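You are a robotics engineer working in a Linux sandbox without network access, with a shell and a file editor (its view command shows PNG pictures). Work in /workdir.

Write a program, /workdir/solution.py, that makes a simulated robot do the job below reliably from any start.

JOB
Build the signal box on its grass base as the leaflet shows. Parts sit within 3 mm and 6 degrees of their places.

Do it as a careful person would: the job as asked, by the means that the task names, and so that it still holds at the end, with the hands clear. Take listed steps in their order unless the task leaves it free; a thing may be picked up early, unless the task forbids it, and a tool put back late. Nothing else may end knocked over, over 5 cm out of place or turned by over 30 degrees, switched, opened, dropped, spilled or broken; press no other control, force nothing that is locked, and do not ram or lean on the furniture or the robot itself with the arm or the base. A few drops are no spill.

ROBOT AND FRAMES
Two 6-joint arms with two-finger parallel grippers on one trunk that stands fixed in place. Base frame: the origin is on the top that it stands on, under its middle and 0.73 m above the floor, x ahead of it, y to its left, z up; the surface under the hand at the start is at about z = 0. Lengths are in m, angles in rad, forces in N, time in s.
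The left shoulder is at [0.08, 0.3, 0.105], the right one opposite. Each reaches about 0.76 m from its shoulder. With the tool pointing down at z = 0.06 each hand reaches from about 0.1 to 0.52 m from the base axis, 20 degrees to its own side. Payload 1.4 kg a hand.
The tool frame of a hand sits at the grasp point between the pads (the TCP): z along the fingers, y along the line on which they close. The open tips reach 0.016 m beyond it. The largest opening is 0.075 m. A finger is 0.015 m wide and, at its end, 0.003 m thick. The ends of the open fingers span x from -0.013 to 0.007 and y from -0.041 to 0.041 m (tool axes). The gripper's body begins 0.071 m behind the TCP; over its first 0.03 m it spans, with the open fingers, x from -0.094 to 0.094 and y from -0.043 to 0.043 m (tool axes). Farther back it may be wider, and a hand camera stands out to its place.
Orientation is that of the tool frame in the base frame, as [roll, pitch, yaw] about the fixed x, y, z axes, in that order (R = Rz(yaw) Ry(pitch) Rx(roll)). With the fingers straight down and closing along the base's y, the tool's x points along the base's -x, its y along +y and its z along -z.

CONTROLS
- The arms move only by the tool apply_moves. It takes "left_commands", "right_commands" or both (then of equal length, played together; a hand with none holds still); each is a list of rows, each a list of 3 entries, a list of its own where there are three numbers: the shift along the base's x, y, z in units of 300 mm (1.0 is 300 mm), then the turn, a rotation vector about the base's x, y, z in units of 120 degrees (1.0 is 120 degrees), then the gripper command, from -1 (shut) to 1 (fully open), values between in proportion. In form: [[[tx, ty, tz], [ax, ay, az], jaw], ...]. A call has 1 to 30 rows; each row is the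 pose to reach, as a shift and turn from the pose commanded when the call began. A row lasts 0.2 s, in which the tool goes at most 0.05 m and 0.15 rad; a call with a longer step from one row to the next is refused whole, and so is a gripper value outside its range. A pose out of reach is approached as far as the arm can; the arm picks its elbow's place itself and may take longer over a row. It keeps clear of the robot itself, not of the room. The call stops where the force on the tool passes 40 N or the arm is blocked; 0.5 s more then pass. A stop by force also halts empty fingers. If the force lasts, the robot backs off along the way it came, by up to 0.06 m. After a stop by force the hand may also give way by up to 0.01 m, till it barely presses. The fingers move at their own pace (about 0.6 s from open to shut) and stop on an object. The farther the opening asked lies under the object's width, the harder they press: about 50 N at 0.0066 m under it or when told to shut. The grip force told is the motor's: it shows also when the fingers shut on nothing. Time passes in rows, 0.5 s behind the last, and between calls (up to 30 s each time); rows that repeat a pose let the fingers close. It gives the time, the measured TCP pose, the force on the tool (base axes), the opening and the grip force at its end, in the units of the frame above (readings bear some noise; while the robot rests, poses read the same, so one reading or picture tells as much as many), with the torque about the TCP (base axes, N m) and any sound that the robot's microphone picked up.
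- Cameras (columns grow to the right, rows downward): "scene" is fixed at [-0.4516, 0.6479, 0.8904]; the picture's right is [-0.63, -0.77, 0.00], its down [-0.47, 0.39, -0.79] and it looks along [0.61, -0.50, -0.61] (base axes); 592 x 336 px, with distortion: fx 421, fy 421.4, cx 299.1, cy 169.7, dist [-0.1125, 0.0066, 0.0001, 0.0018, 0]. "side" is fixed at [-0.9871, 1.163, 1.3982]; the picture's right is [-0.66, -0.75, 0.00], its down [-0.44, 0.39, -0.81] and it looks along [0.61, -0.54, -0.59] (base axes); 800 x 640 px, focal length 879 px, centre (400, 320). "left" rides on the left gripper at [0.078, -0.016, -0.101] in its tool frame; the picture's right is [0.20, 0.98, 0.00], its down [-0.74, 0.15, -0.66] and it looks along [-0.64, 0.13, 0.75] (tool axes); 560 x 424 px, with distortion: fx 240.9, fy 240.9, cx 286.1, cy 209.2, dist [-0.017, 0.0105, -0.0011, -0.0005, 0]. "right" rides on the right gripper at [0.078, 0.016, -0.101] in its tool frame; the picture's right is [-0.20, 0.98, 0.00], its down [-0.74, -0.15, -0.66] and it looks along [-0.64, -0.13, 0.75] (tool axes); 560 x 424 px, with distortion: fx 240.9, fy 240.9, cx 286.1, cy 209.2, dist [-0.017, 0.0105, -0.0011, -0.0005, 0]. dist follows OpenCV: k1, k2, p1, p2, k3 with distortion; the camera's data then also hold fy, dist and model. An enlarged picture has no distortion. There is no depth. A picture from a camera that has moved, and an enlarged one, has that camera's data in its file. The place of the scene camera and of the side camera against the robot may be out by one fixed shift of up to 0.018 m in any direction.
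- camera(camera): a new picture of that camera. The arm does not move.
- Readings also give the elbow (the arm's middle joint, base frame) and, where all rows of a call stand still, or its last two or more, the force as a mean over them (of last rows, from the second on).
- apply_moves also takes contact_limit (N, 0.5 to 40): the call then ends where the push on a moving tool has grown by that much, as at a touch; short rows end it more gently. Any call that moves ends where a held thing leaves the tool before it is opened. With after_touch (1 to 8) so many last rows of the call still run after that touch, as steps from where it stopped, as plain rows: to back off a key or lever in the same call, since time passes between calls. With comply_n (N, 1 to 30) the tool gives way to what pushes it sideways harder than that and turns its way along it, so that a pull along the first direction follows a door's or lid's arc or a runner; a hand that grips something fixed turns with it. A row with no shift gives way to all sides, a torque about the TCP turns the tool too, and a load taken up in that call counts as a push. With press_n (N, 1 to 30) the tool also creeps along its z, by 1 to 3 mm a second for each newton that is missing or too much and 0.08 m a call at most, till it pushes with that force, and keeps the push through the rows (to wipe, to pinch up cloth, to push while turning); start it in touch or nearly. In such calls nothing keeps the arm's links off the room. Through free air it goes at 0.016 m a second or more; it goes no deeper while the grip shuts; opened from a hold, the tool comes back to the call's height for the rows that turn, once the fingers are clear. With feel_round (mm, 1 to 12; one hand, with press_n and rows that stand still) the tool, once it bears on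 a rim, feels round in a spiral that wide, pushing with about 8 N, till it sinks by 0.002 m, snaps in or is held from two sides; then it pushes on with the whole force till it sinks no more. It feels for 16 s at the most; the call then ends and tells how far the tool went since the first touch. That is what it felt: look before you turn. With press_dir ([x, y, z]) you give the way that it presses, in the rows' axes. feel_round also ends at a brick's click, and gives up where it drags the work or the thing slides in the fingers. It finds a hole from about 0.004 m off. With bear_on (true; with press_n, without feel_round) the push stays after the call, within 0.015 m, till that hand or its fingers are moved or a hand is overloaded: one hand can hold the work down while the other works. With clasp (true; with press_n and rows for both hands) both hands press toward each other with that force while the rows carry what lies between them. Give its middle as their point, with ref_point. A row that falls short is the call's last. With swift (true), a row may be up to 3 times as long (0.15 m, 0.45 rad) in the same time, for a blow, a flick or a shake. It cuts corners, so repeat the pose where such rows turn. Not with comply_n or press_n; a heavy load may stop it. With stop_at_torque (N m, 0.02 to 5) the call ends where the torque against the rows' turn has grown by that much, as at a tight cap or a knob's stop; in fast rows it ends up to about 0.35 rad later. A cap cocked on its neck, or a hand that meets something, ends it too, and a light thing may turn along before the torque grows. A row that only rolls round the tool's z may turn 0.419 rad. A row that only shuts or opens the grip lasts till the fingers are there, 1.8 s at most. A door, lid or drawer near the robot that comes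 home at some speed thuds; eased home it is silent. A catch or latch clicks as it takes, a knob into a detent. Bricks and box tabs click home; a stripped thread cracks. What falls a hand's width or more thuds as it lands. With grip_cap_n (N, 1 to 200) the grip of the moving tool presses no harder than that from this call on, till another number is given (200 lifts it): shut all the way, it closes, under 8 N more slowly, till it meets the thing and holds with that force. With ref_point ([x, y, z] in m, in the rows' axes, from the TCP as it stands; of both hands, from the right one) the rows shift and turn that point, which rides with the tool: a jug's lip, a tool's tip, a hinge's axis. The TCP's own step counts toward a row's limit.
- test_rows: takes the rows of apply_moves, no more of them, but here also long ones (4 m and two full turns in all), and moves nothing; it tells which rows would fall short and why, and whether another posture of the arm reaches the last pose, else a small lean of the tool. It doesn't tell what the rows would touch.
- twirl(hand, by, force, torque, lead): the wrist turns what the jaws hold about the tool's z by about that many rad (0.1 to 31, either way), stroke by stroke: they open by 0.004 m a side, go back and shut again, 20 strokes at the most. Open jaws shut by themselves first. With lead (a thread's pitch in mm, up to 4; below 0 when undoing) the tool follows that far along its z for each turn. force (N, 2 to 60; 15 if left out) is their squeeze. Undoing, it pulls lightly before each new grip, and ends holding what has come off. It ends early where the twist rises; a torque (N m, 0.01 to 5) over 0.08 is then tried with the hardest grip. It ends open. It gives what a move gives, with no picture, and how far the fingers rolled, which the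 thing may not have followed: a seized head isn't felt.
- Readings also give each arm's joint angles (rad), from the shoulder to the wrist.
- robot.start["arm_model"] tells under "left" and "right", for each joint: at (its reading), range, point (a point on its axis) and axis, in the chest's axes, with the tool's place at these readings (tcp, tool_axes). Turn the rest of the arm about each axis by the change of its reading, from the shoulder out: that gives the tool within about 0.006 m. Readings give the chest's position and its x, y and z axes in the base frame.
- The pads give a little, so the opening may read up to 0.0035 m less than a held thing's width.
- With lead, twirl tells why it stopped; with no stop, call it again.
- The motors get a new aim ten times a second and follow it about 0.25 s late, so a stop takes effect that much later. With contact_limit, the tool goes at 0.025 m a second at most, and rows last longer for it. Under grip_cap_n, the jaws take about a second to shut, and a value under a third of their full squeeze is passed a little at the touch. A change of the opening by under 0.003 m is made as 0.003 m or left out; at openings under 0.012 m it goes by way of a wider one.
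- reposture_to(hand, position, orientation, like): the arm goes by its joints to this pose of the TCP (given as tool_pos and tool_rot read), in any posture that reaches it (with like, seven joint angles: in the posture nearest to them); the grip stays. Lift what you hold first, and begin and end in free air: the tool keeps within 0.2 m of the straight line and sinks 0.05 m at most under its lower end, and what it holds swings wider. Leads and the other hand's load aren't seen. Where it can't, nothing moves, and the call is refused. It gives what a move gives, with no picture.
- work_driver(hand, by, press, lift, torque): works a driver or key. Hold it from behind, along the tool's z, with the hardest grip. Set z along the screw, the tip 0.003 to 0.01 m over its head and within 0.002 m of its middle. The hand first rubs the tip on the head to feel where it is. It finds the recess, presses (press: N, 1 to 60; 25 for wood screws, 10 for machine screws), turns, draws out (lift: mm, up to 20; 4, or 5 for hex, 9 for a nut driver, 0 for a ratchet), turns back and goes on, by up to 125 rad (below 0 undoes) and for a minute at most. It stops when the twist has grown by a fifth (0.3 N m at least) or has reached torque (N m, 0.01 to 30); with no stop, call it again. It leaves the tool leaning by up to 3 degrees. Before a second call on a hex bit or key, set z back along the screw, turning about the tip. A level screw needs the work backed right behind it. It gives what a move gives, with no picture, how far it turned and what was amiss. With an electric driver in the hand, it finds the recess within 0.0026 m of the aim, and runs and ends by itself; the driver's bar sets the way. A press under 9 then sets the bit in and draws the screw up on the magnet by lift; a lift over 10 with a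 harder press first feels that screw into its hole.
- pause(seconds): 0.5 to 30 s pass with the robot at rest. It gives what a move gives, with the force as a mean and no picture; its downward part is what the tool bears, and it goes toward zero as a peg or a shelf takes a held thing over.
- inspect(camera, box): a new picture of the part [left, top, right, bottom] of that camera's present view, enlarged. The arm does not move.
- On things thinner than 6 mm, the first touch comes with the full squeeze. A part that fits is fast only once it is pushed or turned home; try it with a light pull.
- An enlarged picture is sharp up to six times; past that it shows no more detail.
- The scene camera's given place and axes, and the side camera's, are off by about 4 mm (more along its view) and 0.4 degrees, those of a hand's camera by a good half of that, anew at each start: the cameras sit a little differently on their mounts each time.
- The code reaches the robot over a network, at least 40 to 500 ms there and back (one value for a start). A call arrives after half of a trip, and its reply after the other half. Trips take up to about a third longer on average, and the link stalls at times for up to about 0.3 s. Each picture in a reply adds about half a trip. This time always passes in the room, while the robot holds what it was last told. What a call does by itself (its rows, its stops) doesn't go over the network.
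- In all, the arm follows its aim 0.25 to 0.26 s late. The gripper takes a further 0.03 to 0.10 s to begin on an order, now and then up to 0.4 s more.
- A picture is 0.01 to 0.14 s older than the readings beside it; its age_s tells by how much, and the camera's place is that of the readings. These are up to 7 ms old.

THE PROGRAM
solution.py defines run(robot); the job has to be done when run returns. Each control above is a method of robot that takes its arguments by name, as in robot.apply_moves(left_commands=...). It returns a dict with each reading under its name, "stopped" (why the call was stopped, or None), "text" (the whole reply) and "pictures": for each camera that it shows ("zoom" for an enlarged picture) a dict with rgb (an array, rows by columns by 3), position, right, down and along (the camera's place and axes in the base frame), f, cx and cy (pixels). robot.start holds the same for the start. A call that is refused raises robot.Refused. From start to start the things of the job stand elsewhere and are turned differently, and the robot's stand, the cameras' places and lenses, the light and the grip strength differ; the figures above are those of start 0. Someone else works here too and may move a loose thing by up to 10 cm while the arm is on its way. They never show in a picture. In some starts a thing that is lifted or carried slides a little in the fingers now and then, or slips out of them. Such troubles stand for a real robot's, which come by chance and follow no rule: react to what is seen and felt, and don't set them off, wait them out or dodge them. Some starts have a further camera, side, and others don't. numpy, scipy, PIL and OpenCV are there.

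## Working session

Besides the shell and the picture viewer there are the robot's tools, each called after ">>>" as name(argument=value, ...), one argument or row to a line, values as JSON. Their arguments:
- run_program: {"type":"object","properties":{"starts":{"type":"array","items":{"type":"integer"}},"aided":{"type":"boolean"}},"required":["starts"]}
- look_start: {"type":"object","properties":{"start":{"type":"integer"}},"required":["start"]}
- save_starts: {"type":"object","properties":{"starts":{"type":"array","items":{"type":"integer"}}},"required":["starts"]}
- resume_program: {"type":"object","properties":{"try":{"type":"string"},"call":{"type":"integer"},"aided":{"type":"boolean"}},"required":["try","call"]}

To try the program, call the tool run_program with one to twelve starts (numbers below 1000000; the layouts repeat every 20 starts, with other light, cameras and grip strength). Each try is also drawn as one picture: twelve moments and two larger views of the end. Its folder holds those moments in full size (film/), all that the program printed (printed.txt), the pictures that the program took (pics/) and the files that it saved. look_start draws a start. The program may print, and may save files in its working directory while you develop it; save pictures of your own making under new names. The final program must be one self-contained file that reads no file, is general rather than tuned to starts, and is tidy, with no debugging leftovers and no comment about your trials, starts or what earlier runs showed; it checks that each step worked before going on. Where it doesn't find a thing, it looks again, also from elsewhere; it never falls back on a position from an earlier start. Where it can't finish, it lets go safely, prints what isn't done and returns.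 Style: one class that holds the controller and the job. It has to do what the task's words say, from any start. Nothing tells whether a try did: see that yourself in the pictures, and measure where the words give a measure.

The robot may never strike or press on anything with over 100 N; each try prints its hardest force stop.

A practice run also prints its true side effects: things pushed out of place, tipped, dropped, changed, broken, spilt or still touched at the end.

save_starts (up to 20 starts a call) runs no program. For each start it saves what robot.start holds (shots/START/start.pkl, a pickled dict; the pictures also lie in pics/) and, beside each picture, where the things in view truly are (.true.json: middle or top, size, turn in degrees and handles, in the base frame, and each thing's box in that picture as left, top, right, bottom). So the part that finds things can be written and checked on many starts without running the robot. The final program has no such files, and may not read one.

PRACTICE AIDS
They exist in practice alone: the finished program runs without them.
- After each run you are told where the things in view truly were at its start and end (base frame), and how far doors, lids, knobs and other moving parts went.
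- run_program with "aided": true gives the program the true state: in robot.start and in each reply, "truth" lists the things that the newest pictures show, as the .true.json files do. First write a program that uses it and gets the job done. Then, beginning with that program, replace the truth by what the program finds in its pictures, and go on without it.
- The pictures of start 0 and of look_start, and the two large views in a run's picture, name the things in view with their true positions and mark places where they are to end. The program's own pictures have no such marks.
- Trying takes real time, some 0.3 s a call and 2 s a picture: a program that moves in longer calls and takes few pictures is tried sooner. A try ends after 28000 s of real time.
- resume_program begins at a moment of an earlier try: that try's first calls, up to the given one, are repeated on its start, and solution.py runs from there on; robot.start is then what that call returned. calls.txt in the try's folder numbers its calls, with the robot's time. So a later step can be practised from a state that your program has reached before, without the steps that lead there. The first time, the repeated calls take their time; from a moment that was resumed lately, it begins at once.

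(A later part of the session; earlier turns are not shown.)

>>> run_program(
  starts=[227,228,230,231,234,236],
  aided=true,
)

```text
start 227: the program ran to its end; ended at 1828 s after 1730 calls; force stops 0; side effects: none; picture: runs/039_start227/film.png
truly, at the start (base frame, m): signal box base middle [0.267, -0.133, 0.035], turned -111.0 degrees; brick staircase middle [0.404, -0.503, 0.047], turned -90.0 degrees; window wall middle [0.389, 0.187, 0.035], turned -90.0 degrees; long plain wall middle [0.442, 0.187, 0.035], turned -90.0 degrees; door wall middle [0.414, 0.093, 0.035], turned 0.0 degrees; short plain wall middle [0.414, 0.043, 0.035], turned 0.0 degrees; cabin floor middle [0.262, 0.177, 0.025], turned -87.0 degrees; lever frame middle [0.312, 0.057, 0.023], turned -96.0 degrees; iron stove middle [0.154, 0.136, 0.017], turned 90.0 degrees; glazed cabin middle [0.414, -0.424, 0.03], turned -5.0 degrees; slate roof middle [0.244, -0.468, 0.028], turned -107.0 degrees; brick chimney middle [0.393, -0.259, 0.007], turned -20.0 degrees; water butt middle [0.106, -0.468, 0.013], turned 88.0 degrees; signal box roof board middle [0.334, -0.415, 0.013], turned -90.0 degrees; signal box wall board middle [0.334, 0.135, 0.013], turned -90.0 degrees; signal box leaflet middle [0.621, -0.171, 0.133], turned -91.0 degrees
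truly, at the end (base frame, m): signal box base middle [0.267, -0.133, 0.035], turned -111.0 degrees; brick staircase middle [0.23, -0.203, 0.055], turned -111.0 degrees; window wall middle [0.238, -0.121, 0.043], turned -111.0 degrees; long plain wall middle [0.296, -0.144, 0.043], turned -111.0 degrees; door wall middle [0.287, -0.082, 0.043], turned -21.0 degrees; short plain wall middle [0.248, -0.184, 0.043], turned -21.0 degrees; cabin floor middle [0.268, -0.133, 0.082], turned -111.0 degrees; lever frame middle [0.255, -0.119, 0.093], turned -111.0 degrees; iron stove middle [0.268, -0.172, 0.095], turned -41.0 degrees; glazed cabin middle [0.268, -0.132, 0.096], turned -111.0 degrees; slate roof middle [0.268, -0.132, 0.133], turned -111.0 degrees; brick chimney middle [0.256, -0.165, 0.158], turned -20.0 degrees; water butt middle [0.276, -0.049, 0.029], turned -74.0 degrees; signal box roof board middle [0.334, -0.415, 0.013], turned -90.0 degrees; signal box wall board middle [0.334, 0.135, 0.013], turned -90.0 degrees; yellow plug middle [0.348, 0.598, 0.007], turned -90.0 degrees
cpu 351 OK (2.5, 1, 0, 'chimney') ['the butt is not where it was', 'the butt is not where it was']

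start 228: the program ran to its end; ended at 1682 s after 1262 calls; force stops 0; side effects: none; picture: runs/039_start228/film.png
truly, at the start (base frame, m): signal box base middle [0.244, -0.049, 0.035], turned -35.0 degrees; brick staircase middle [0.396, -0.405, 0.047], turned -89.0 degrees; window wall middle [0.389, 0.287, 0.035], turned -90.0 degrees; long plain wall middle [0.442, 0.287, 0.035], turned -90.0 degrees; door wall middle [0.414, 0.193, 0.035], turned 0.0 degrees; short plain wall middle [0.414, 0.143, 0.035], turned 0.0 degrees; cabin floor middle [0.262, 0.277, 0.025], turned -87.0 degrees; lever frame middle [0.312, 0.157, 0.023], turned -96.0 degrees; iron stove middle [0.157, 0.175, 0.017], turned 71.0 degrees; glazed cabin middle [0.398, -0.275, 0.03], turned -92.0 degrees; slate roof middle [0.251, -0.281, 0.028], turned -85.0 degrees; brick chimney middle [0.277, -0.423, 0.027], turned -111.0 degrees; water butt middle [0.132, -0.456, 0.013], turned -122.0 degrees; signal box roof board middle [0.324, -0.319, 0.013], turned -89.0 degrees; signal box wall board middle [0.334, 0.235, 0.013], turned -90.0 degrees; signal box leaflet middle [0.609, -0.1, 0.133], turned -91.0 degrees
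truly, at the end (base frame, m): signal box base middle [0.244, -0.049, 0.035], turned -35.0 degrees; brick staircase middle [0.303, -0.102, 0.055], turned -36.0 degrees; window wall middle [0.226, -0.074, 0.043], turned -35.0 degrees; long plain wall middle [0.262, -0.024, 0.043], turned -35.0 degrees; cabin floor middle [0.245, -0.049, 0.082], turned -35.0 degrees; lever frame middle [0.228, -0.058, 0.093], turned 145.0 degrees; iron stove middle [0.282, -0.058, 0.095], turned 145.0 degrees; glazed cabin middle [0.244, -0.048, 0.096], turned -35.0 degrees; slate roof middle [0.244, -0.048, 0.133], turned -35.0 degrees; brick chimney middle [0.273, -0.069, 0.158], turned -125.0 degrees; water butt middle [0.164, -0.02, 0.029], turned 121.0 degrees; signal box roof board middle [0.324, -0.319, 0.013], turned -89.0 degrees; signal box wall board middle [0.334, 0.235, 0.013], turned -90.0 degrees; signal box leaflet middle [0.609, -0.1, 0.133], turned -91.0 degrees; yellow plug middle [0.348, 0.698, 0.007], turned -90.0 degrees; green plug middle [0.264, 0.704, 0.007], turned -90.0 degrees
cpu 239 OK (1.1, 1, 0, 'stairs') ["the butt doesn't go in", 'the stove has slipped out of the fingers']

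start 230: the program ran to its end; ended at 1422 s after 792 calls; force stops 0; side effects: none; picture: runs/039_start230/film.png
truly, at the start (base frame, m): signal box base middle [0.282, -0.028, 0.035], turned -161.0 degrees; brick staircase middle [0.404, -0.403, 0.047], turned -90.0 degrees; window wall middle [0.389, 0.287, 0.035], turned -90.0 degrees; long plain wall middle [0.442, 0.287, 0.035], turned -90.0 degrees; door wall middle [0.414, 0.193, 0.035], turned 0.0 degrees; short plain wall middle [0.414, 0.143, 0.035], turned 0.0 degrees; cabin floor middle [0.262, 0.277, 0.025], turned -87.0 degrees; lever frame middle [0.312, 0.157, 0.023], turned -96.0 degrees; iron stove middle [0.153, 0.152, 0.017], turned -92.0 degrees; glazed cabin middle [0.409, -0.273, 0.03], turned -93.0 degrees; slate roof middle [0.26, -0.373, 0.028], turned 45.0 degrees; brick chimney middle [0.392, -0.171, 0.007], turned -30.0 degrees; water butt middle [0.166, -0.242, 0.013], turned -23.0 degrees; signal box roof board middle [0.334, -0.315, 0.013], turned -90.0 degrees; signal box wall board middle [0.334, 0.235, 0.013], turned -90.0 degrees; signal box leaflet middle [0.618, -0.131, 0.133], turned -93.0 degrees
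truly, at the end (base frame, m): signal box base middle [0.282, -0.028, 0.035], turned -161.0 degrees; brick staircase middle [0.204, -0.045, 0.055], turned -161.0 degrees; window wall middle [0.271, 0.001, 0.043], turned -161.0 degrees; long plain wall middle [0.292, -0.058, 0.043], turned 19.0 degrees; cabin floor middle [0.283, -0.029, 0.082], turned -161.0 degrees; lever frame middle [0.284, -0.01, 0.093], turned 19.0 degrees; iron stove middle [0.253, -0.053, 0.095], turned -121.0 degrees; glazed cabin middle [0.282, -0.028, 0.096], turned -161.0 degrees; slate roof middle [0.283, -0.028, 0.133], turned -161.0 degrees; brick chimney middle [0.249, -0.04, 0.158], turned 19.0 degrees; water butt middle [0.353, 0.02, 0.029], turned -67.0 degrees; signal box roof board middle [0.334, -0.315, 0.013], turned -90.0 degrees; signal box wall board middle [0.334, 0.235, 0.013], turned -90.0 degrees; signal box leaflet middle [0.618, -0.131, 0.133], turned -93.0 degrees
cpu 204 OK (1.5, 0, 0, 'floor') ['the fingers were held up on their way down to the cabin', 'the fingers were held up on their way down to the cabin', 'the fingers were held up on their way down to the cabin', 'the cabin is not where it was']

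start 231: the program ran to its end; ended at 1454 s after 629 calls; force stops 0; side effects: none; picture: runs/039_start231/film.png
truly, at the start (base frame, m): signal box base middle [0.36, 0.032, 0.035], turned 161.0 degrees; brick staircase middle [0.404, -0.311, 0.047], turned -90.0 degrees; window wall middle [0.389, 0.387, 0.035], turned -90.0 degrees; long plain wall middle [0.442, 0.387, 0.035], turned -90.0 degrees; door wall middle [0.414, 0.293, 0.035], turned 0.0 degrees; short plain wall middle [0.414, 0.243, 0.035], turned 0.0 degrees; cabin floor middle [0.262, 0.377, 0.025], turned -87.0 degrees; lever frame middle [0.312, 0.257, 0.023], turned -96.0 degrees; iron stove middle [0.29, 0.184, 0.017], turned 2.0 degrees; glazed cabin middle [0.383, -0.164, 0.03], turned 99.0 degrees; slate roof middle [0.243, -0.202, 0.028], turned 59.0 degrees; brick chimney middle [0.307, -0.368, 0.007], turned -51.0 degrees; water butt middle [0.108, -0.15, 0.013], turned -8.0 degrees; signal box wall board middle [0.334, 0.335, 0.013], turned -90.0 degrees; signal box roof board middle [0.334, -0.222, 0.013], turned -90.0 degrees; signal box leaflet middle [0.628, -0.003, 0.133], turned -91.0 degrees
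truly, at the end (base frame, m): signal box base middle [0.36, 0.032, 0.035], turned 161.0 degrees; brick staircase middle [0.289, 0.066, 0.055], turned 161.0 degrees; window wall middle [0.371, 0.061, 0.043], turned -19.0 degrees; long plain wall middle [0.35, 0.002, 0.043], turned 161.0 degrees; door wall middle [0.412, 0.014, 0.043], turned -109.0 degrees; short plain wall middle [0.308, 0.05, 0.043], turned -109.0 degrees; cabin floor middle [0.36, 0.031, 0.082], turned 161.0 degrees; lever frame middle [0.374, 0.044, 0.093], turned -19.0 degrees; iron stove middle [0.321, 0.029, 0.095], turned -148.0 degrees; glazed cabin middle [0.361, 0.031, 0.096], turned 161.0 degrees; slate roof middle [0.36, 0.031, 0.133], turned 161.0 degrees; brick chimney middle [0.326, 0.042, 0.158], turned 71.0 degrees; water butt middle [0.446, 0.026, 0.029], turned 93.0 degrees; signal box wall board middle [0.334, 0.335, 0.013], turned -90.0 degrees; signal box roof board middle [0.334, -0.222, 0.013], turned -90.0 degrees
cpu 198 OK (1.7, 0, 0, 'levers') ['the floor is not where it was']

start 234: the program ran to its end; ended at 1255 s after 511 calls; force stops 0; side effects: none; picture: runs/039_start234/film.png
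truly, at the start (base frame, m): signal box base middle [0.267, -0.052, 0.035], turned -131.0 degrees; brick staircase middle [0.404, -0.403, 0.047], turned -90.0 degrees; window wall middle [0.387, 0.302, 0.035], turned -89.0 degrees; long plain wall middle [0.44, 0.303, 0.035], turned -89.0 degrees; door wall middle [0.414, 0.208, 0.035], turned 1.0 degrees; short plain wall middle [0.415, 0.158, 0.035], turned 1.0 degrees; cabin floor middle [0.26, 0.29, 0.025], turned -86.0 degrees; lever frame middle [0.312, 0.171, 0.023], turned -95.0 degrees; iron stove middle [0.234, 0.167, 0.025], turned -89.0 degrees; glazed cabin middle [0.405, -0.305, 0.03], turned -115.0 degrees; slate roof middle [0.262, -0.275, 0.028], turned -86.0 degrees; brick chimney middle [0.337, -0.436, 0.027], turned -115.0 degrees; water butt middle [0.183, -0.408, 0.021], turned 72.0 degrees; signal box roof board middle [0.334, -0.315, 0.013], turned -90.0 degrees; signal box wall board middle [0.333, 0.249, 0.013], turned -89.0 degrees; signal box leaflet middle [0.613, -0.036, 0.133], turned -89.0 degrees
truly, at the end (base frame, m): signal box base middle [0.267, -0.052, 0.035], turned -131.0 degrees; brick staircase middle [0.208, -0.106, 0.055], turned -131.0 degrees; window wall middle [0.244, -0.032, 0.043], turned -131.0 degrees; long plain wall middle [0.29, -0.073, 0.043], turned -131.0 degrees; short plain wall middle [0.231, -0.093, 0.043], turned -41.0 degrees; cabin floor middle [0.267, -0.052, 0.082], turned -131.0 degrees; lever frame middle [0.259, -0.035, 0.093], turned 49.0 degrees; iron stove middle [0.254, -0.088, 0.095], turned -114.0 degrees; glazed cabin middle [0.266, -0.051, 0.096], turned -131.0 degrees; slate roof middle [0.266, -0.052, 0.133], turned -131.0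 degrees; brick chimney middle [0.243, -0.079, 0.158], turned -41.0 degrees; water butt middle [0.305, 0.024, 0.029], turned 32.0 degrees; signal box roof board middle [0.334, -0.315, 0.013], turned -90.0 degrees; signal box wall board middle [0.333, 0.249, 0.013], turned -89.0 degrees; green plug middle [0.264, 0.704, 0.007], turned -90.0 degrees; signal box leaflet middle [0.613, -0.036, 0.133], turned -89.0 degrees
cpu 212 OK (1.4, 0, 0, 'cabin') []

start 236: the program ran to its end; ended at 1601 s after 656 calls; force stops 0; side effects: none; picture: runs/039_start236/film.png
truly, at the start (base frame, m): signal box base middle [0.356, -0.037, 0.035], turned 9.0 degrees; brick staircase middle [0.404, -0.415, 0.047], turned -91.0 degrees; window wall middle [0.386, 0.291, 0.035], turned -93.0 degrees; long plain wall middle [0.439, 0.288, 0.035], turned -93.0 degrees; door wall middle [0.407, 0.196, 0.035], turned -3.0 degrees; short plain wall middle [0.404, 0.146, 0.035], turned -3.0 degrees; cabin floor middle [0.259, 0.288, 0.025], turned -90.0 degrees; lever frame middle [0.303, 0.165, 0.023], turned -99.0 degrees; iron stove middle [0.238, 0.085, 0.017], turned -174.0 degrees; glazed cabin middle [0.412, -0.285, 0.03], turned -94.0 degrees; slate roof middle [0.27, -0.259, 0.028], turned -136.0 degrees; brick chimney middle [0.307, -0.446, 0.027], turned -6.0 degrees; water butt middle [0.128, -0.466, 0.013], turned -84.0 degrees; signal box roof board middle [0.336, -0.325, 0.013], turned -91.0 degrees; signal box wall board middle [0.329, 0.242, 0.013], turned -93.0 degrees; signal box leaflet middle [0.619, -0.103, 0.133], turned -90.0 degrees
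truly, at the end (base frame, m): signal box base middle [0.356, -0.037, 0.035], turned 9.0 degrees; brick staircase middle [0.435, -0.034, 0.055], turned 9.0 degrees; window wall middle [0.361, -0.068, 0.043], turned -171.0 degrees; long plain wall middle [0.352, -0.007, 0.043], turned -171.0 degrees; door wall middle [0.302, -0.047, 0.043], turned -81.0 degrees; short plain wall middle [0.41, -0.028, 0.043], turned 99.0 degrees; cabin floor middle [0.357, -0.038, 0.082], turned 9.0 degrees; lever frame middle [0.352, -0.056, 0.093], turned 9.0 degrees; iron stove middle [0.39, -0.018, 0.095], turned 81.0 degrees; glazed cabin middle [0.357, -0.037, 0.096], turned 9.0 degrees; slate roof middle [0.357, -0.037, 0.133], turned 9.0 degrees; brick chimney middle [0.393, -0.032, 0.158], turned 9.0 degrees; water butt middle [0.279, -0.072, 0.029], turned -129.0 degrees; signal box roof board middle [0.336, -0.325, 0.013], turned -91.0 degrees; signal box wall board middle [0.329, 0.242, 0.013], turned -93.0 degrees; signal box leaflet middle [0.619, -0.103, 0.133], turned -90.0 degrees
cpu 234 OK (1.6, 0, 0, 'levers') ['the butt is not where it was']
```

```bash
cd /workdir; awk '/> fit cabin/,/> fit roof/' runs/039_start230/log.txt | cut -c1-170 | head -70
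```

```text
626 > fit cabin
626 > plan cabin
626 plan cabin right cost 0.1 seat [2. 36. 41.] dir [-0.13 0. -0.99] w 0.004 0.5s
626 > pick cabin
633 settle 1 0.4
634 obs r zoom base long(MISS) chimney
635 reach z 54.2 [-1.5 -0.9 15.] F [-1.9 -0.6 -0.8] op 18.3 stopped in row 5 (right hand): the force
635 !! the fingers were held up on their way down to the cabin
635 > recover
636 > plan cabin
636 plan cabin right cost 0.7 seat [2. -36. 41.] dir [-0.26 0. -0.97] w 0.004 0.0s
636 > pick cabin
641 settle 1 1.2
643 reach z 54.2 [-0.1 -0.9 15.2] F [-1.8 0.5 0.3] op 18.3 stopped in row 5 (right hand): the force
643 !! the fingers were held up on their way down to the cabin
643 > recover
644 > plan cabin
644 plan cabin right cost 1.6 seat [17. -36. 41.] dir [-0.26 0. -0.97] w 0.004 0.0s
644 > pick cabin
650 settle 2 0.9
652 reach z 54.2 [-1. -0.4 15.5] F [-2. 0.8 -0.1] op 18.3 stopped in row 4 (right hand): the force
652 !! the fingers were held up on their way down to the cabin
652 > recover
653 > plan cabin
653 plan cabin right cost 1.7 seat [-13. 36. 41.] dir [-0.26 0. -0.97] w 0.004 0.0s
653 > pick cabin
656 obs r zoom base long cabin(MISS) chimney
656 !! the cabin is not where it was
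656 > recover
657 > refind cabin
657 study [0.42 -0.27 0.01] 0.11
664 study [0.42 -0.27 0.01] 0.11
671 search cabin 0.79 [8. 1. 1. -0. 0.]
671 > seek
671 study [0.4 -0.32 0.03] 0.06225
676 study [0.4 -0.32 0.03] 0.06225
681 study [0.4 -0.32 0.03] 0.06225
686 ends cabin [0.813, 0.525]
686 > plan cabin
686 plan cabin right cost 0.4 seat [2. 36. 41.] dir [-0.26 0. -0.97] w 0.004 0.0s
686 > pick cabin
693 settle 2 1.3
695 reach z 54.2 [-0.7 0.1 2.5] F [-0.4 -0.2 0.8] op 18.3
696 reach z 49.2 [0.7 1.2 -1.] F [-0.8 0.2 1.] op 18.3
698 > plan cabin
698 plan cabin right cost 0.2 seat [0. 36. 39.] dir [-0.26 -0. -0.97] w 0.004 0.0s
698 > put cabin
707 rel Pbo Pbo [-0.9 -0.9 71.9] [0.4 0.5 -0.2] err [0.6 0.5 0.7] tilt 1
710 settle 3 1.5
711 obs l zoom base stairs window floor stove levers(MISS) cabin roof chimney
712 obs r zoom base floor stove levers(MISS) cabin chimney
712 rel Pbo Pbo [-1.7 -1. 10.3] [-0.4 0.3 0.1] err [0.4 -0.7 1.1] tilt 0
716 settle 4 0.9
717 reach z 111.6 [-0.5 0.3 2.9] F [-0.4 -1.7 -0.5] op 3.0 stopped in row 10 (right hand): the forc
718 obs l zoom base stairs window floor stove levers(MISS) cabin roof chimney(MISS)
719 rel Pbo Pb [-0.4 -0.5 0.4] [-0.2 0.3 0.] err [0.8 0. 1.1] tilt 0
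722 obs l zoom base stairs window floor stove levers(MISS) cabin roof chimney(MISS)
723 rel Pbo Pbo [-0.2 -0.5 0.1] [0.1 0.1 0.1] err [0.9 -0.1 0.9] tilt 0
723 > fit roof
```

```bash
cd /workdir; awk '/> fit butt/,/> fit stairs/' runs/039_start227/log.txt | grep -v "search\|panel" | cut -c1-170 | head -90; grep "> fit" runs/039_start227/log.txt | tr '\n' ' '
```

```text
0 > fit butt
0 > survey
56 > seek
56 > seek
56 > seek
56 study [0.1 -0.48 0.01] 0.04
61 study [0.1 -0.47 0.02] 0.04
66 study [0.3 -0.59 0.02] 0.07
73 study [0.15 -0.62 0.02] 0.07
80 study [0.49 -0.58 0.02] 0.07
86 study [0.15 -0.3 0.02] 0.07
92 study [0.13 0.3 0.02] 0.07
99 study [0.44 0.17 0.02] 0.07
106 study [0.1 0.13 0.02] 0.07
113 study [0.49 -0.03 0.02] 0.07
120 study [0.4 -0.44 0.03] 0.06225
125 study [0.4 -0.44 0.03] 0.06225
130 study [0.4 -0.44 0.03] 0.06225
134 ends cabin [0.683, 0.549]
134 study [0.23 -0.48 0.03] 0.068
138 study [0.23 -0.48 0.03] 0.068
143 study [0.23 -0.48 0.03] 0.068
147 ends roof [0.881, 0.812]
147 > plan butt
147 plan butt right cost 0.2 seat [-1. 1. 24.] dir [0. 0. -1.] w 0.0194 1.8s
147 > pick butt
153 settle 2 0.6
154 obs r zoom butt(MISS)
154 !! the butt is not where it was
154 > recover
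155 > refind butt
155 study [0.1 -0.48 0.01] 0.11
162 study [0.1 -0.48 0.01] 0.11
169 > seek
169 study [0.12 -0.41 0.02] 0.04
174 study [0.12 -0.42 0.02] 0.02
179 study [0.12 -0.42 0.02] 0.02
183 study [0.12 -0.42 0.02] 0.02
187 ends butt [0.722, 0.523]
187 > plan butt
710 plan butt right cost 20.5 seat [3. -1. 25.] dir [0. 0. -1.] w 0.0194 skew 0.01 11.6s
710 > pick butt
714 obs r zoom butt(MISS)
714 !! the butt is not where it was
714 > recover
715 > refind butt
715 study [0.12 -0.42 0.01] 0.11
722 study [0.12 -0.42 0.01] 0.11
730 > seek
730 study [0.12 -0.42 0.02] 0.04
735 study [0.12 -0.42 0.02] 0.04
740 study [0.47 -0.06 0.02] 0.07
747 study [0.4 0.32 0.02] 0.07
755 study [0.31 0.05 0.02] 0.07
762 study [0.14 -0.08 0.02] 0.07
769 study [0.12 -0.42 0.02] 0.02
774 study [0.12 -0.42 0.02] 0.02
778 study [0.12 -0.42 0.02] 0.02
783 ends butt [0.673, 0.483]
783 > plan butt
1306 plan butt right cost 20.4 seat [4. -2. 29.] dir [0. 0. -1.] w 0.0194 skew -0.03 9.0s
1306 > pick butt
1311 settle 1 0.7
1313 reach z 38.5 [0.6 0.4 0.8] F [0.2 0.2 0.] op 24.9
1314 reach z 33.5 [0.2 -0.6 0.2] F [-0.2 0.2 0.4] op 24.9
1316 > plan butt
1316 plan butt right cost 0.0 seat [3. -3. 29.] dir [0.01 -0. -1.] w 0.0194 0.0s
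1316 > put butt
1323 rel Pbo Pbo [-3.9 -6.4 68.8] [-0.3 0.1 -0.5] err [0.1 0. 1.8] tilt 1
1326 settle 3 0.3
1328 rel Pbo bo [0.7 0.5 9.1] [0.6 -0.1 0.1] err [-0.2 -0.8 1.1] tilt 1
1331 settle 3 0.5
1332 reach z 44.9 [-0.7 -0.2 3.4] F [-1. 0. 2.9] op 18.3 stopped in row 10 (right hand): the forc
1334 rel Pbo bo [0.4 -0.8 0.9] [0.1 -0.1 0.1] err [-0.2 -1. 0.9] tilt 0
1338 rel Pbo Pbo [0.5 0.3 0.4] [0.1 -0.4 -0.] err [-0.7 -0.1 0.4] tilt 0
1338 > fit stairs
0 > fit butt 1338 > fit stairs 1369 > fit short wall 1403 > fit long wall 1438 > fit door wall 1473 > fit window wall 1511 > fit floor 1546 > fit stove 1577 > fit levers 1621 > fit cabin 1654 > fit roof 1686 > fit chimney 
```

```bash
cd /workdir/dev; cat t32.py; cat rm.py; cat mo.py; python3 t32.py 039_start230 cabin 2>&1 | tail -12; python3 t32.py 039_start227 butt 2>&1 | tail; grep -n "search\|ends" ../runs/039_start227/log.txt | sed -n 14,40p
```

```text
from lib import *
run,name=sys.argv[1:3]; R=rec(run); last=None
for i,(n,k,r) in enumerate(R['log']):
    for t in r.get('truth',[]):
        if NAMES.get(t['name'])==name and int(sys.argv[3])<=i+1<=int(sys.argv[4]):
            x=(t['centre'],t['yaw'],t['tilt'])
            if x!=last: print(i+1,*x); last=x
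    if n=='apply_moves' and int(sys.argv[3])<=i+1<=int(sys.argv[4]) and len(sys.argv)>5:
        h=[h for h in HANDS if h+'_commands' in k][0]; print(i+1,h,len(k[h+'_commands']),r[h+'_tool_pos'],r[h+'_opening'],r['time'],r['stopped'],r.get('sound'))
# replay measurements: rm.py run ckcall lastcall [draw calls...]
from ck import *
from rp import draw
run,c0,c1=sys.argv[1],int(sys.argv[2]),int(sys.argv[3]); b,tr=restore(run,c0); R=rec(run); off=int(os.environ.get('OFF',0)); ims=[]; show=list(map(int,sys.argv[4:]))
A=align; last={}
def align(view,scene,prior,rng):
    f=A(view,scene,prior,rng); last.setdefault('fits',[]).append(None if f is None else '%.2f/%d'%(f.quality,f.edge.contrast.sum())); return f
import lib; lib.align=align
for h in HANDS:
    if b.load(h): b.loosen(b.load(h),.04*b.doubt(b.load(h)))
for i in range(c0,c1):
    n,k,r=R['log'][i-off]
    for t in r.get('truth',[]):
        if t['name'] in NAMES: tr[NAMES[t['name']]]=t
    if n=='apply_moves': b.take(r); continue
    h=k['camera']; b.robot.camera=b.robot.inspect=lambda **k:r
    v=b.snap(h,k.get('box')); print(i+1,h,k.get('box'),'q',b.q[h]); before=b.scene(v)
    for name in filter(b.kit.__contains__,b.known()):
        last.clear(); T0=b.relate(EYE[h],name)[0]; L=b.loosen; lo=[]; b.loosen=lambda *a:(lo.append(1),L(*a)); t=b.measure(v,name); b.loosen=L
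        if last:
            d=twist_of(inv(T0)@b.relate(EYE[h],name)[0]); e=[(carry(inv(b.where('base'))@b.where(x),b.kit[x].middle[None])[0]-(inv(true_of(tr['base']))@np.r_[tr[x]['centre'],1])[:3])*1000 for x in map(b.load,HANDS) if x]
            print('   ',name,t,last['fits'],'step',(d[:3]*1000).round(1),np.degrees(d[3:]).round(1),'LOOSE'*len(lo),'held err',*np.round(e,1))
    if i+1 in show: ims+=[cv2.resize(draw(b,v,[(s.solid,T) for s,T in sc if hasattr(s,'solid')]),(640,484)) for sc in (before,b.scene(v))]
if ims: sheet(ims,2)
from lib import *
R=rec(sys.argv[1]); ims=[]; off=int(os.environ.get('OFF',0))
for c in sys.argv[2:]:
    im=cv2.resize(list(R['log'][int(c)-1-off][2]['pictures'].values())[0]['rgb'],(480,362),interpolation=cv2.INTER_AREA); cv2.putText(im,c,(4,20),0,.7,(0,255,255),2); ims.append(im)
sheet(ims,3 if len(ims)!=4 else 2)
Traceback (most recent call last):
  File "/workdir/dev/t32.py", line 5, in <module>
    if NAMES.get(t['name'])==name and int(sys.argv[3])<=i+1<=int(sys.argv[4]):
                                          ~~~~~~~~^^^
IndexError: list index out of range
Traceback (most recent call last):
  File "/workdir/dev/t32.py", line 5, in <module>
    if NAMES.get(t['name'])==name and int(sys.argv[3])<=i+1<=int(sys.argv[4]):
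                                          ~~~~~~~~^^^
IndexError: list index out of range
17:56 search stove 0.76 [-7. -7. -0. 4. 0.]
20:56 search roof 0.85 [-11. -10. 2. -0. 0.]
21:56 search cabin 0.71 [-10. -11. 3. 0. 0.]
22:56 search stairs 0.68 [-8. -23. -1. 1. 0.]
25:56 search butt 0.47 [-9. -8. -1. 7. 90.]
28:61 search butt 0.51 [-8. -5. 5. 2. 0.]
32:80 search butt 0.52 [-9. -7. 7. 7. 0.]
35:92 search butt 0.53 [-10. -7. 7. -2. 0.]
38:106 search butt 0.5 [-9. -7. 7. -6. 0.]
41:120 search butt 0.53 [-10. -7. 7. 2. 0.]
45:134 ends cabin [0.683, 0.549]
49:147 ends roof [0.881, 0.812]
60:169 search butt 0.55 [-11. -7. 6. -3. 0.]
63:174 search butt 0.6 [-10. -7. 5. 5. 1.]
67:187 ends butt [0.722, 0.523]
77:730 search butt 0.5 [-11. -8. 4. -1. 1.]
80:735 search butt 0.57 [-10. -8. 5. 1. 0.]
84:755 search butt 0.57 [-11. -8. 6. -4. 0.]
87:769 search butt 0.55 [-11. -8. 6. 6. 0.]
91:783 ends butt [0.673, 0.483]
```

```bash
cd /workdir/dev; python3 t32.py 039_start230 cabin 0 700 2>&1 | tail -12; python3 t32.py 039_start227 butt 0 1320 2>&1 | tail; python3 rm.py 039_start230 626 657 2>&1 | grep -v "^    \(base\|long\|chim\|roof\|floor\|stairs\|window\|stove\|lev\|butt\|door\|short\)" | cut -c1-150 | tail -30; python3 mo.py 039_start227 151 154 713 714 1309 1312
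```

```text
1 [0.409, -0.273, 0.03] -93.0 0
632 [0.393, -0.324, 0.03] -94.0 0
698 [0.396, -0.324, 0.066] -94.0 0
699 [0.409, -0.297, 0.467] -102.0 72
700 [0.272, -0.04, 0.235] -170.0 26
1 [0.106, -0.468, 0.013] 88.0 0
152 [0.134, -0.408, 0.013] 87.0 0
1315 [0.135, -0.408, 0.013] 87.0 1
1316 [0.177, -0.41, 0.052] 88.0 2
1317 [0.303, -0.15, 0.121] -112.0 4
1318 [0.268, -0.046, 0.096] -74.0 1
1319 [0.269, -0.045, 0.096] -74.0 1
630 right None q [ 0.12  0.45  1.03  1.64  0.13 -1.43]
    cabin True ['0.69/512'] step [-0.6  0.3  0. ] [0.1 0.1 0.1]  held err
631 right [173, 0, 475, 228] q [ 0.12  0.45  1.03  1.64  0.13 -1.43]
    cabin True ['0.69/509'] step [-0.2  0.  -0.1] [0. 0. 0.]  held err
634 right [175, 0, 533, 271] q [ 0.12  0.46  1.21  1.45  0.13 -1.43]
    cabin None ['0.03/490', '0.33/555'] step [ 0. -0.  0.] [-0. -0.  0.]  held err
638 right None q [ 0.09  0.16  1.42  1.55  0.25 -1.48]
    cabin None ['0.09/617', '0.49/663'] step [-0.  0.  0.] [0. 0. 0.]  held err
639 right [41, 0, 345, 229] q [ 0.09  0.16  1.42  1.55  0.25 -1.48]
    cabin None ['0.06/596', '0.32/623'] step [0. 0. 0.] [ 0. -0. -0.]  held err
642 right [0, 0, 359, 271] q [ 0.09  0.16  1.59  1.35  0.26 -1.47]
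    cabin None ['0.06/542', '0.45/517'] step [-0. -0.  0.] [0. 0. 0.]  held err
646 right None q [ 0.04  0.15  1.43  1.55  0.27 -1.51]
    cabin None ['0.04/613', '0.42/654'] step [-0. -0.  0.] [0. 0. 0.]  held err
647 right [44, 0, 359, 238] q [ 0.04  0.15  1.43  1.55  0.27 -1.51]
    cabin None ['0.02/591', '0.36/619'] step [0. 0. 0.] [ 0.  0. -0.]  held err
651 right [19, 4, 365, 266] q [ 0.04  0.17  1.59  1.36  0.27 -1.52]
    cabin None ['0.07/504', '0.42/526'] step [ 0. -0.  0.] [-0. -0.  0.]  held err
655 right None q [ 0.1   0.44  1.05  1.62  0.27 -1.46]
    cabin None ['0.05/518', '0.38/633'] step [ 0.  0. -0.] [-0. -0. -0.]  held err
656 right [188, 0, 471, 213] q [ 0.1   0.44  1.05  1.62  0.27 -1.46]
    cabin None ['0.04/503', '0.35/625'] step [ 0. -0.  0.] [ 0.  0. -0.]  held errTraceback (most recent call last):
  File "/workdir/dev/mo.py", line 4, in <module>
    im=cv2.resize(list(R['log'][int(c)-1-off][2]['pictures'].values())[0]['rgb'],(480,362),interpolation=cv2.INTER_AREA); cv2.putText(im,c,(4,20),0,.7,(0,255,255),2); ims.append(im)
                  ~~~~~~~~~~~~~~~~~~~~~~~~~~~~~~~~~~~~~~~~~~~~~~~~~~~~^^^
IndexError: list index out of range
```

```bash
cd /workdir/dev; sed -n '710,716p;1306,1313p' ../runs/039_start227/calls.txt | cut -c1-120; ls ../runs/039_start227/ck*.pkl | head -8 | tr '\n' ' '; sed -i 's/^    if n==.apply_moves.: b.take(r); continue/&\n    if n=="test_rows": continue/' rm.py; python3 rm.py 039_start227 187 714 713 714 2>&1 | cut -c1-150 | tail -12
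```

```text
710 617.1 s test_rows
711 624.6 s apply_moves
712 630.3 s apply_moves
713 630.4 s camera
714 630.9 s inspect
715 634.5 s apply_moves
716 641.3 s apply_moves
1306 923.1 s test_rows
1307 928.4 s apply_moves
1308 928.6 s camera
1309 928.9 s inspect
1310 930.5 s apply_moves
1311 937.1 s apply_moves
1312 937.3 s inspect
1313 939.1 s apply_moves
../runs/039_start227/ck0.pkl ../runs/039_start227/ck1316.pkl ../runs/039_start227/ck1338.pkl ../runs/039_start227/ck1350.pkl ../runs/039_start227/ck1369.pkl ../runs/039_start227/ck1382.pkl ../runs/039_start227/ck1403.pkl ../runs/039_start227/ck1415.pkl 713 right None q [-0.52 -0.52  2.05  1.56  0.02 -1.6 ]
    base True ['0.74/83'] step [-0.8 -0.2  0.9] [0.  0.2 0. ]  held err
    butt None ['0.44/82', '0.18/80'] step [0. 0. 0.] [-0. -0. -0.]  held err
    stairs True ['0.92/254'] step [-7.6 -0.9  1. ] [-0.2  0.3 -1.8]  held err
    cabin True ['0.68/688'] step [ 0.4 -0.4  0.3] [-0.1 -0.   0. ]  held err
    roof True ['0.94/372'] step [ 0.6 -0.1  0.1] [-0.  -0.1 -0.1]  held err
714 right [256, 37, 407, 150] q [-0.52 -0.52  2.05  1.56  0.02 -1.6 ]
    butt False ['0.17/191', '0.09/191'] step [-0. -0.  0.] [-0.  0. -0.]  held err
```

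View /workdir/pics/a.png

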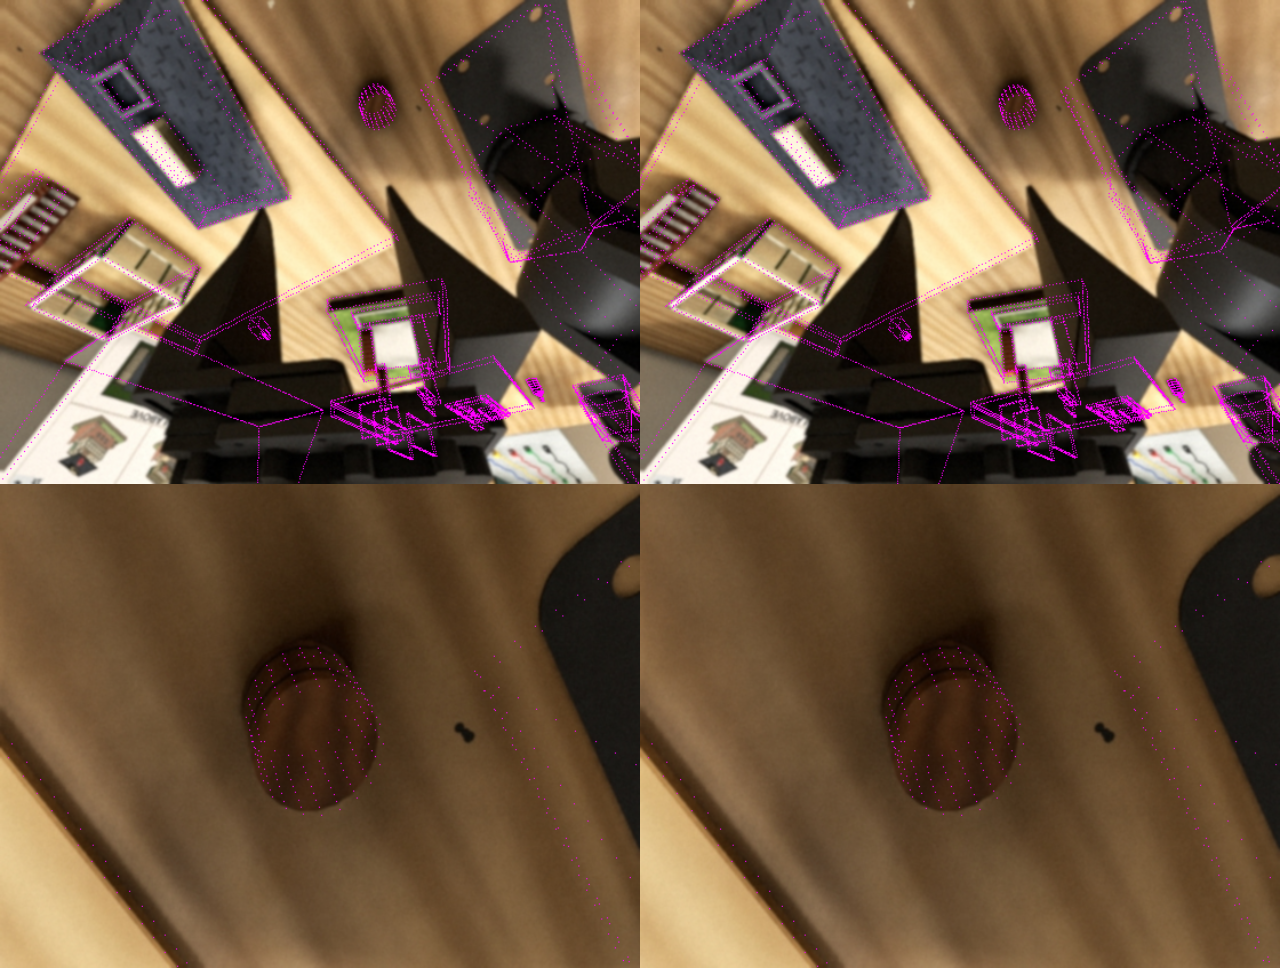

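```bash
cd /workdir; cat src/b_col.py | cut -c1-220; sed -n 1,175p src/d_vis.py
```

```text
# ---------------------------------------------------------------- paints

# A colour is (log red/green, log green/blue, mean log level). Each row is one cluster of a paint: its share,
# its middle, how the first two drift with the level and the second with the first, and the three deviations.
COLOURS = (
    ("wood", 0.20, (0.17, 0.37, 4.60), (-0.16, -0.31, 1.25), (0.131, 0.124, 0.57)),
    ("wood", 0.80, (0.20, 0.37, 4.94), (-0.12, -0.12, 0.76), (0.048, 0.050, 0.26)),
    ("board", 0.06, (0.29, 0.49, 4.33), (-0.16, -0.29, 1.74), (0.084, 0.083, 0.50)),
    ("board", 0.94, (0.15, 0.35, 5.15), (-0.14, -0.18, 0.80), (0.050, 0.053, 0.23)),
    ("grass", 1.00, (-0.21, 0.77, 4.51), (0.07, -0.10, -0.03), (0.049, 0.056, 0.29)),
    ("green", 0.29, (-0.43, 0.83, 2.98), (0.11, 0.17, -0.25), (0.207, 0.118, 0.27)),
    ("green", 0.71, (-0.33, 0.74, 3.77), (0.41, -0.34, 0.04), (0.273, 0.099, 0.49)),
    ("brick", 0.18, (0.86, 0.30, 2.81), (0.80, 0.44, 0.17), (0.239, 0.096, 0.36)),
    ("brick", 0.36, (1.00, 0.60, 3.70), (-0.21, -0.12, 0.16), (0.101, 0.098, 0.35)),
    ("brick", 0.46, (0.53, 0.43, 4.10), (-0.23, -0.13, 0.38), (0.117, 0.087, 0.49)),
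    ("red", 0.15, (1.75, 0.31, 3.41), (-0.68, 0.16, 0.05), (0.296, 0.152, 0.37)),
    ("red", 0.85, (0.83, 0.45, 4.57), (-0.28, -0.13, 0.27), (0.072, 0.045, 0.27)),
    ("stone", 0.12, (0.08, 0.19, 4.53), (0.00, -0.04, 0.47), (0.042, 0.048, 0.33)),
    ("stone", 0.88, (0.03, 0.10, 5.17), (-0.01, -0.05, 0.29), (0.036, 0.038, 0.22)),
    ("cream", 0.38, (0.18, 0.39, 4.65), (-0.02, -0.09, 1.34), (0.078, 0.082, 0.32)),
    ("cream", 0.62, (0.05, 0.15, 5.30), (-0.12, -0.30, 1.19), (0.043, 0.064, 0.25)),
    ("slate", 0.05, (0.16, 0.21, 3.03), (-0.17, -0.10, 1.08), (0.108, 0.109, 0.31)),
    ("slate", 0.95, (-0.04, -0.05, 4.40), (0.00, -0.01, 0.58), (0.041, 0.045, 0.31)),
    ("black", 0.55, (0.26, 0.37, 3.16), (-0.04, 0.19, 0.85), (0.076, 0.112, 0.45)),
    ("black", 0.45, (0.04, 0.09, 3.78), (0.03, 0.06, 1.34), (0.082, 0.088, 0.43)),
    ("earth", 1.00, (0.48, 0.50, 3.03), (0.02, 0.42, 0.43), (0.087, 0.104, 0.37)),
    ("desk", 0.40, (0.72, 0.73, 3.23), (-0.27, 0.35, -0.49), (0.067, 0.119, 0.29)),
    ("desk", 0.60, (0.37, 0.26, 4.53), (-0.07, -0.07, 0.71), (0.055, 0.046, 0.21)),
    ("barrel", 0.32, (0.67, 0.71, 3.24), (-0.13, 0.51, 0.28), (0.074, 0.126, 0.34)),
    ("barrel", 0.68, (0.35, 0.38, 4.59), (-0.15, -0.27, 1.43), (0.067, 0.066, 0.29)),
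    ("clay", 1.00, (0.57, 0.75, 4.40), (-0.27, -0.24, 0.72), (0.082, 0.082, 0.50)),
    ("yellow", 1.00, (0.34, 1.80, 4.21), (-0.18, -0.65, 1.99), (0.060, 0.421, 0.36)),
    ("blue", 1.00, (-0.42, -0.61, 3.80), (0.25, 0.30, 0.65), (0.206, 0.084, 0.48)),
    ("robot", 1.00, (0.19, 0.34, 4.18), (-0.04, -0.01, 1.22), (0.082, 0.084, 0.82)),
)
PAINT = {name: i for i, name in enumerate(dict.fromkeys(row[0] for row in COLOURS))}
GRID_START, GRID_STEP, GRID_SIZE = np.float32([-1.2, -1.2, 2.1]), np.float32([0.03, 0.04, 0.09]), (98, 82, 40)


# ---------------------------------------------------------------- pictures

FRONT = 0.56                  # how far ahead things are looked for


def paint_table():
    """For each cell of the colour grid, how strongly it speaks for each paint (clipped log odds)."""
    cells = np.stack(np.indices(GRID_SIZE), -1).reshape(-1, 3).astype("f4") * GRID_STEP + GRID_START
    density = np.zeros((len(cells), len(PAINT)), "f4")
    for paint, share, (red, green, light), (red_slope, green_slope, coupling), deviations in COLOURS:
        d_light = cells[:, 2] - light
        d_red = cells[:, 0] - red - red_slope * d_light
        d_green = cells[:, 1] - green - green_slope * d_light - coupling * d_red
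        square = ((np.c_[d_red, d_green, d_light] / deviations) ** 2).sum(1)
        density[:, PAINT[paint]] += share * (1 + square / 8) ** -5.5 / np.prod(deviations)
    usual = 0.3 * density[:, PAINT["wood"]] + 0.7 * density.mean(1) + 0.02
    return np.log(np.minimum(0.08 + density / usual[:, None], 5))


def prepare(picture):
    """A picture without distortion, with its pixels sorted into the colour grid."""
    rgb, f = picture["rgb"], picture["f"]
    centre = np.array([picture["cx"], picture["cy"]]) - 0.5
    if picture.get("dist") is not None:
        lens, ideal = (np.array([[f, 0, centre[0]], [0, fy, centre[1]], [0, 0, 1]]) for fy in (picture.get("fy", f), f))
        maps = cv2.initUndistortRectifyMap(lens, np.array(picture["dist"], float), None, ideal, rgb.shape[1::-1], cv2.CV_32FC1)
        rgb = cv2.remap(rgb, *maps, cv2.INTER_CUBIC, borderMode=cv2.BORDER_REPLICATE)
    image = cv2.GaussianBlur(rgb.astype("f4"), (0, 0), 0.6)
    r, g, b = np.log(image + 8).transpose(2, 0, 1)
    cell = np.rint((np.dstack([r - g, g - b, (r + g + b) / 3]) - GRID_START) / GRID_STEP).astype(int)
    return SimpleNamespace(image=image, f=f, centre=centre, size=np.array(rgb.shape[1::-1]),
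                           cells=np.ravel_multi_index(tuple(cell.transpose(2, 0, 1)), GRID_SIZE, "clip").astype("i4"),
                           told=frame(picture["position"], picture["right"], picture["down"], picture["along"]))


def pixels(view, points):
    return points[..., :2] / np.maximum(points[..., 2:], MM) * view.f + view.centre


def within(view, px, border=0):
    return (px[..., 0] > border) & (px[..., 1] > border) & (px[..., 0] < view.size[0] - 1 - border) & (px[..., 1] < view.size[1] - 1 - border)


def pixel_index(view, px):
    column, row = (np.clip(px[..., i] + 0.5, 0, view.size[i] - 1).astype("i4") for i in (0, 1))
    return row * view.size[0] + column


def odds(view, px, paints):
    return view.table.ravel()[view.cells.ravel()[pixel_index(view, px)] * len(PAINT) + paints]


def flow(view, T, points):
    """How the pixels of a thing's points move with its twist: one 2 x 6 matrix a point."""
    seen = carry(T, points)
    depth = np.maximum(seen[:, 2], 10 * MM)[:, None, None]
    shift = (T[:2, :3] - seen[:, :2, None] / depth * T[2, :3]) * view.f / depth
    return np.concatenate([shift, np.cross(points[:, None], shift)], 2)


def outline(view, scene, taps, most):
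    """Visible edge points of the scene's first thing, with the paints due at pixel offsets across each edge."""
    shape, T = scene[0]
    edge = shape.edge
    seen, turned = carry(T, edge.points), edge.directions @ T[:3, :3].T
    facing = np.einsum("ijk,ik->ij", edge.sides @ T[:3, :3].T, seen) < 0
    depth, px = np.maximum(seen[:, 2:], MM), pixels(view, seen)
    along = turned[:, :2] - seen[:, :2] / depth * turned[:, 2:]
    length = norm(along) * edge.step * view.f / depth[:, 0]
    shown = np.where(edge.smooth, facing[:, 0] != facing[:, 1], facing.any(1)) & (seen[:, 2] > 0.02) & within(view, px, 5)
    shown &= ~view.arms[pixel_index(view, px)]
    i = np.flatnonzero(shown & (norm(along) > 0.15) & (edge.phase < length / max(2.5, length[shown].sum() / most)))
    i = i[cast(scene, (px[i] - view.centre) / view.f)[0] > seen[i, 2] - 0.4 * MM]
    along = along[i] / norm(along[i])[:, None]
    across = np.c_[-along[:, 1], along[:, 0]]
    offsets = np.r_[-np.array(taps[::-1]), taps]
    spots = px[i, None] + across[:, None] * offsets[:, None]
    depth, index, paint, normal = (a.reshape((len(i), len(offsets)) + a.shape[1:])
                                   for a in cast(scene, (spots.reshape(-1, 2) - view.centre) / view.f))
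    a, b = len(taps) - 1, len(taps)
    contrast = paint[:, a] != paint[:, b]
    broken = ((normal[:, a] * normal[:, b]).sum(1) < 0.8) | (np.abs(np.minimum(depth[:, a], 9) - np.minimum(depth[:, b], 9)) > 3 * MM)
    good = (contrast | broken) & ((index[:, a] == 0) | (index[:, b] == 0)) & (paint != PAINT["robot"]).all(1)
    return SimpleNamespace(points=edge.points[i][good], px=px[i][good], along=along[good], across=across[good],
                           spots=spots[good], paints=paint[good], contrast=contrast[good])


def coarse_step(view, scene, offset, prior, reach, rng):
    """The twist that lays the thing's paints best on the picture, by a random search that narrows."""
    edge = outline(view, scene, [1.3, max(3, reach / 5), max(5, reach / 2)], 350)
    if len(edge.px) < 8:
        return np.zeros(6)
    J = flow(view, scene[0][1], edge.points)
    stiffness = inv(prior)
    scatter = np.linalg.cholesky(inv(stiffness + np.einsum("iak,ial->kl", J, J) / len(J) / (reach / 2) ** 2))
    taps = rng.permutation(edge.paints.size)[:420]
    spots, paints = edge.spots.reshape(-1, 2)[taps].astype("f4"), edge.paints.ravel()[taps].astype("i4")
    J = J[taps // 6].reshape(-1, 6).astype("f4")
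    best = np.zeros((1, 6))
    for scale, count in ((1, 700), (0.4, 250), (0.2, 250), (0.1, 200)):
        twists = np.r_[best, best[rng.integers(len(best), size=count)] + scale * rng.normal(size=(count, 6)) @ scatter.T]
        moved = spots + (twists.astype("f4") @ J.T).reshape(len(twists), -1, 2)
        score = 150 * odds(view, moved, paints).mean(1) - 0.5 * (((twists + offset) @ stiffness) * (twists + offset)).sum(1)
        best = twists[np.argsort(-score)[:8]]
    return best[0]


def fine_step(view, scene, offset, prior, reach):
    """One robust least-squares step onto the picture's edges, with its information and the share that fits."""
    edge = outline(view, scene, [1.3, 3], 1100)
    if len(edge.px) < 8:
        return None
    steps = np.arange(-reach - 1.5, reach + 1.6, 0.5)
    lines = edge.px[:, None] + edge.across[:, None] * steps[:, None]
    profile = sum(cv2.remap(view.image, (lines + edge.along[:, None] * s).astype("f4"), None, cv2.INTER_LINEAR,
                            borderMode=cv2.BORDER_REPLICATE) for s in (-1.5, 0, 1.5)) / 3
    slope, steps = norm(profile[:, 4:] - profile[:, :-4]), steps[3:-3]
    before, peak, after = slope[:, :-2], slope[:, 1:-1], slope[:, 2:]
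    spots = edge.spots[:, None] + (edge.across[:, None] * steps[:, None])[:, :, None]
    due, swapped = (odds(view, spots, paints[:, None]).mean(2) for paints in (edge.paints, edge.paints[:, ::-1]))
    merit = (peak >= np.maximum(before, after)) * peak / (peak + 30) / (1 + np.exp(-2 * due)) / (1 + np.exp(2 * (swapped - due)))
    pick = np.arange(len(merit)), (merit * np.exp(-(steps / reach) ** 2)).argmax(1)
    bend = np.minimum(before[pick] - 2 * peak[pick] + after[pick], -1e-6)
    miss = steps[pick[1]] + np.clip(0.25 * (before[pick] - after[pick]) / bend, -0.25, 0.25)
    J = np.einsum("ia,iak->ik", edge.across, flow(view, scene[0][1], edge.points))
    stiffness, twist = inv(prior), np.zeros(6)
    for width in np.geomspace(reach, max(1, reach / 3), 6):
        weight = merit[pick] / (1 + ((miss - J @ twist) / width) ** 2) ** 2
        information, pull = J.T @ (weight[:, None] * J), J.T @ (weight * miss)
        twist = np.linalg.solve(information + stiffness, pull - stiffness @ offset)
    fits = (np.abs(miss - J @ twist) < 1.3) & (merit[pick] > 0.15)
    return SimpleNamespace(twist=twist, information=information, edge=edge, fits=fits,
                           quality=(fits & edge.contrast).sum() / (edge.contrast.sum() + 4))


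def align(view, scene, prior, rng):
    """Fits the scene's first thing to the picture, starting at its pose there, which has the given covariance."""
    shape, start = scene[0]
    J = flow(view, start, shape.box)
    reach = min(2.5 * np.sqrt(np.median(np.einsum("iak,kl,ial->i", J, prior, J))), 200)
    T, fit = start, None
    while reach > 4:
        T = T @ nudge(coarse_step(view, [(shape, T)] + scene[1:], twist_of(inv(start) @ T), prior, reach, rng))
        reach /= 2.5
    for reach in (4, 3, 2):
        fit = fine_step(view, [(shape, T)] + scene[1:], twist_of(inv(start) @ T), prior, reach)
        if fit is None:
            return None
        T = fit.pose = T @ nudge(fit.twist)
    return fit


def coarse_rays(view):
    """The rays of every third pixel, and a function that spreads what they meet over all pixels."""
    grid = np.stack(np.meshgrid(*(np.arange(1, size, 3) for size in view.size)), -1)

    def mask(hits, rim=0):
        hits = cv2.dilate(hits.reshape(grid.shape[:2]).astype("f4"), np.ones((2 * rim + 1, 2 * rim + 1)))
        return cv2.resize(hits, view.size.tolist()).ravel() > 0.1

    return (grid.reshape(-1, 2) - view.centre) / view.f, mask


def blocked(middles, radii, rays):
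    """Which rays meet one of some balls in front of the camera."""
    along = np.c_[rays, np.ones(len(rays))] @ middles.T / np.sqrt(1 + (rays ** 2).sum(1, keepdims=True))
    return ((along > 0) & ((middles ** 2).sum(1) - along ** 2 < radii ** 2)).any(1)


def account(view, hiding, bearing, sides):
    """Notes which pixels are free to show something new, being on the bench and not of a thing that hides it,
    and how well the bare wood, or a thing that may bear it, accounts for their colours."""
    rays, mask = coarse_rays(view)
    _, index, paints, _ = cast(hiding + bearing, rays)
```

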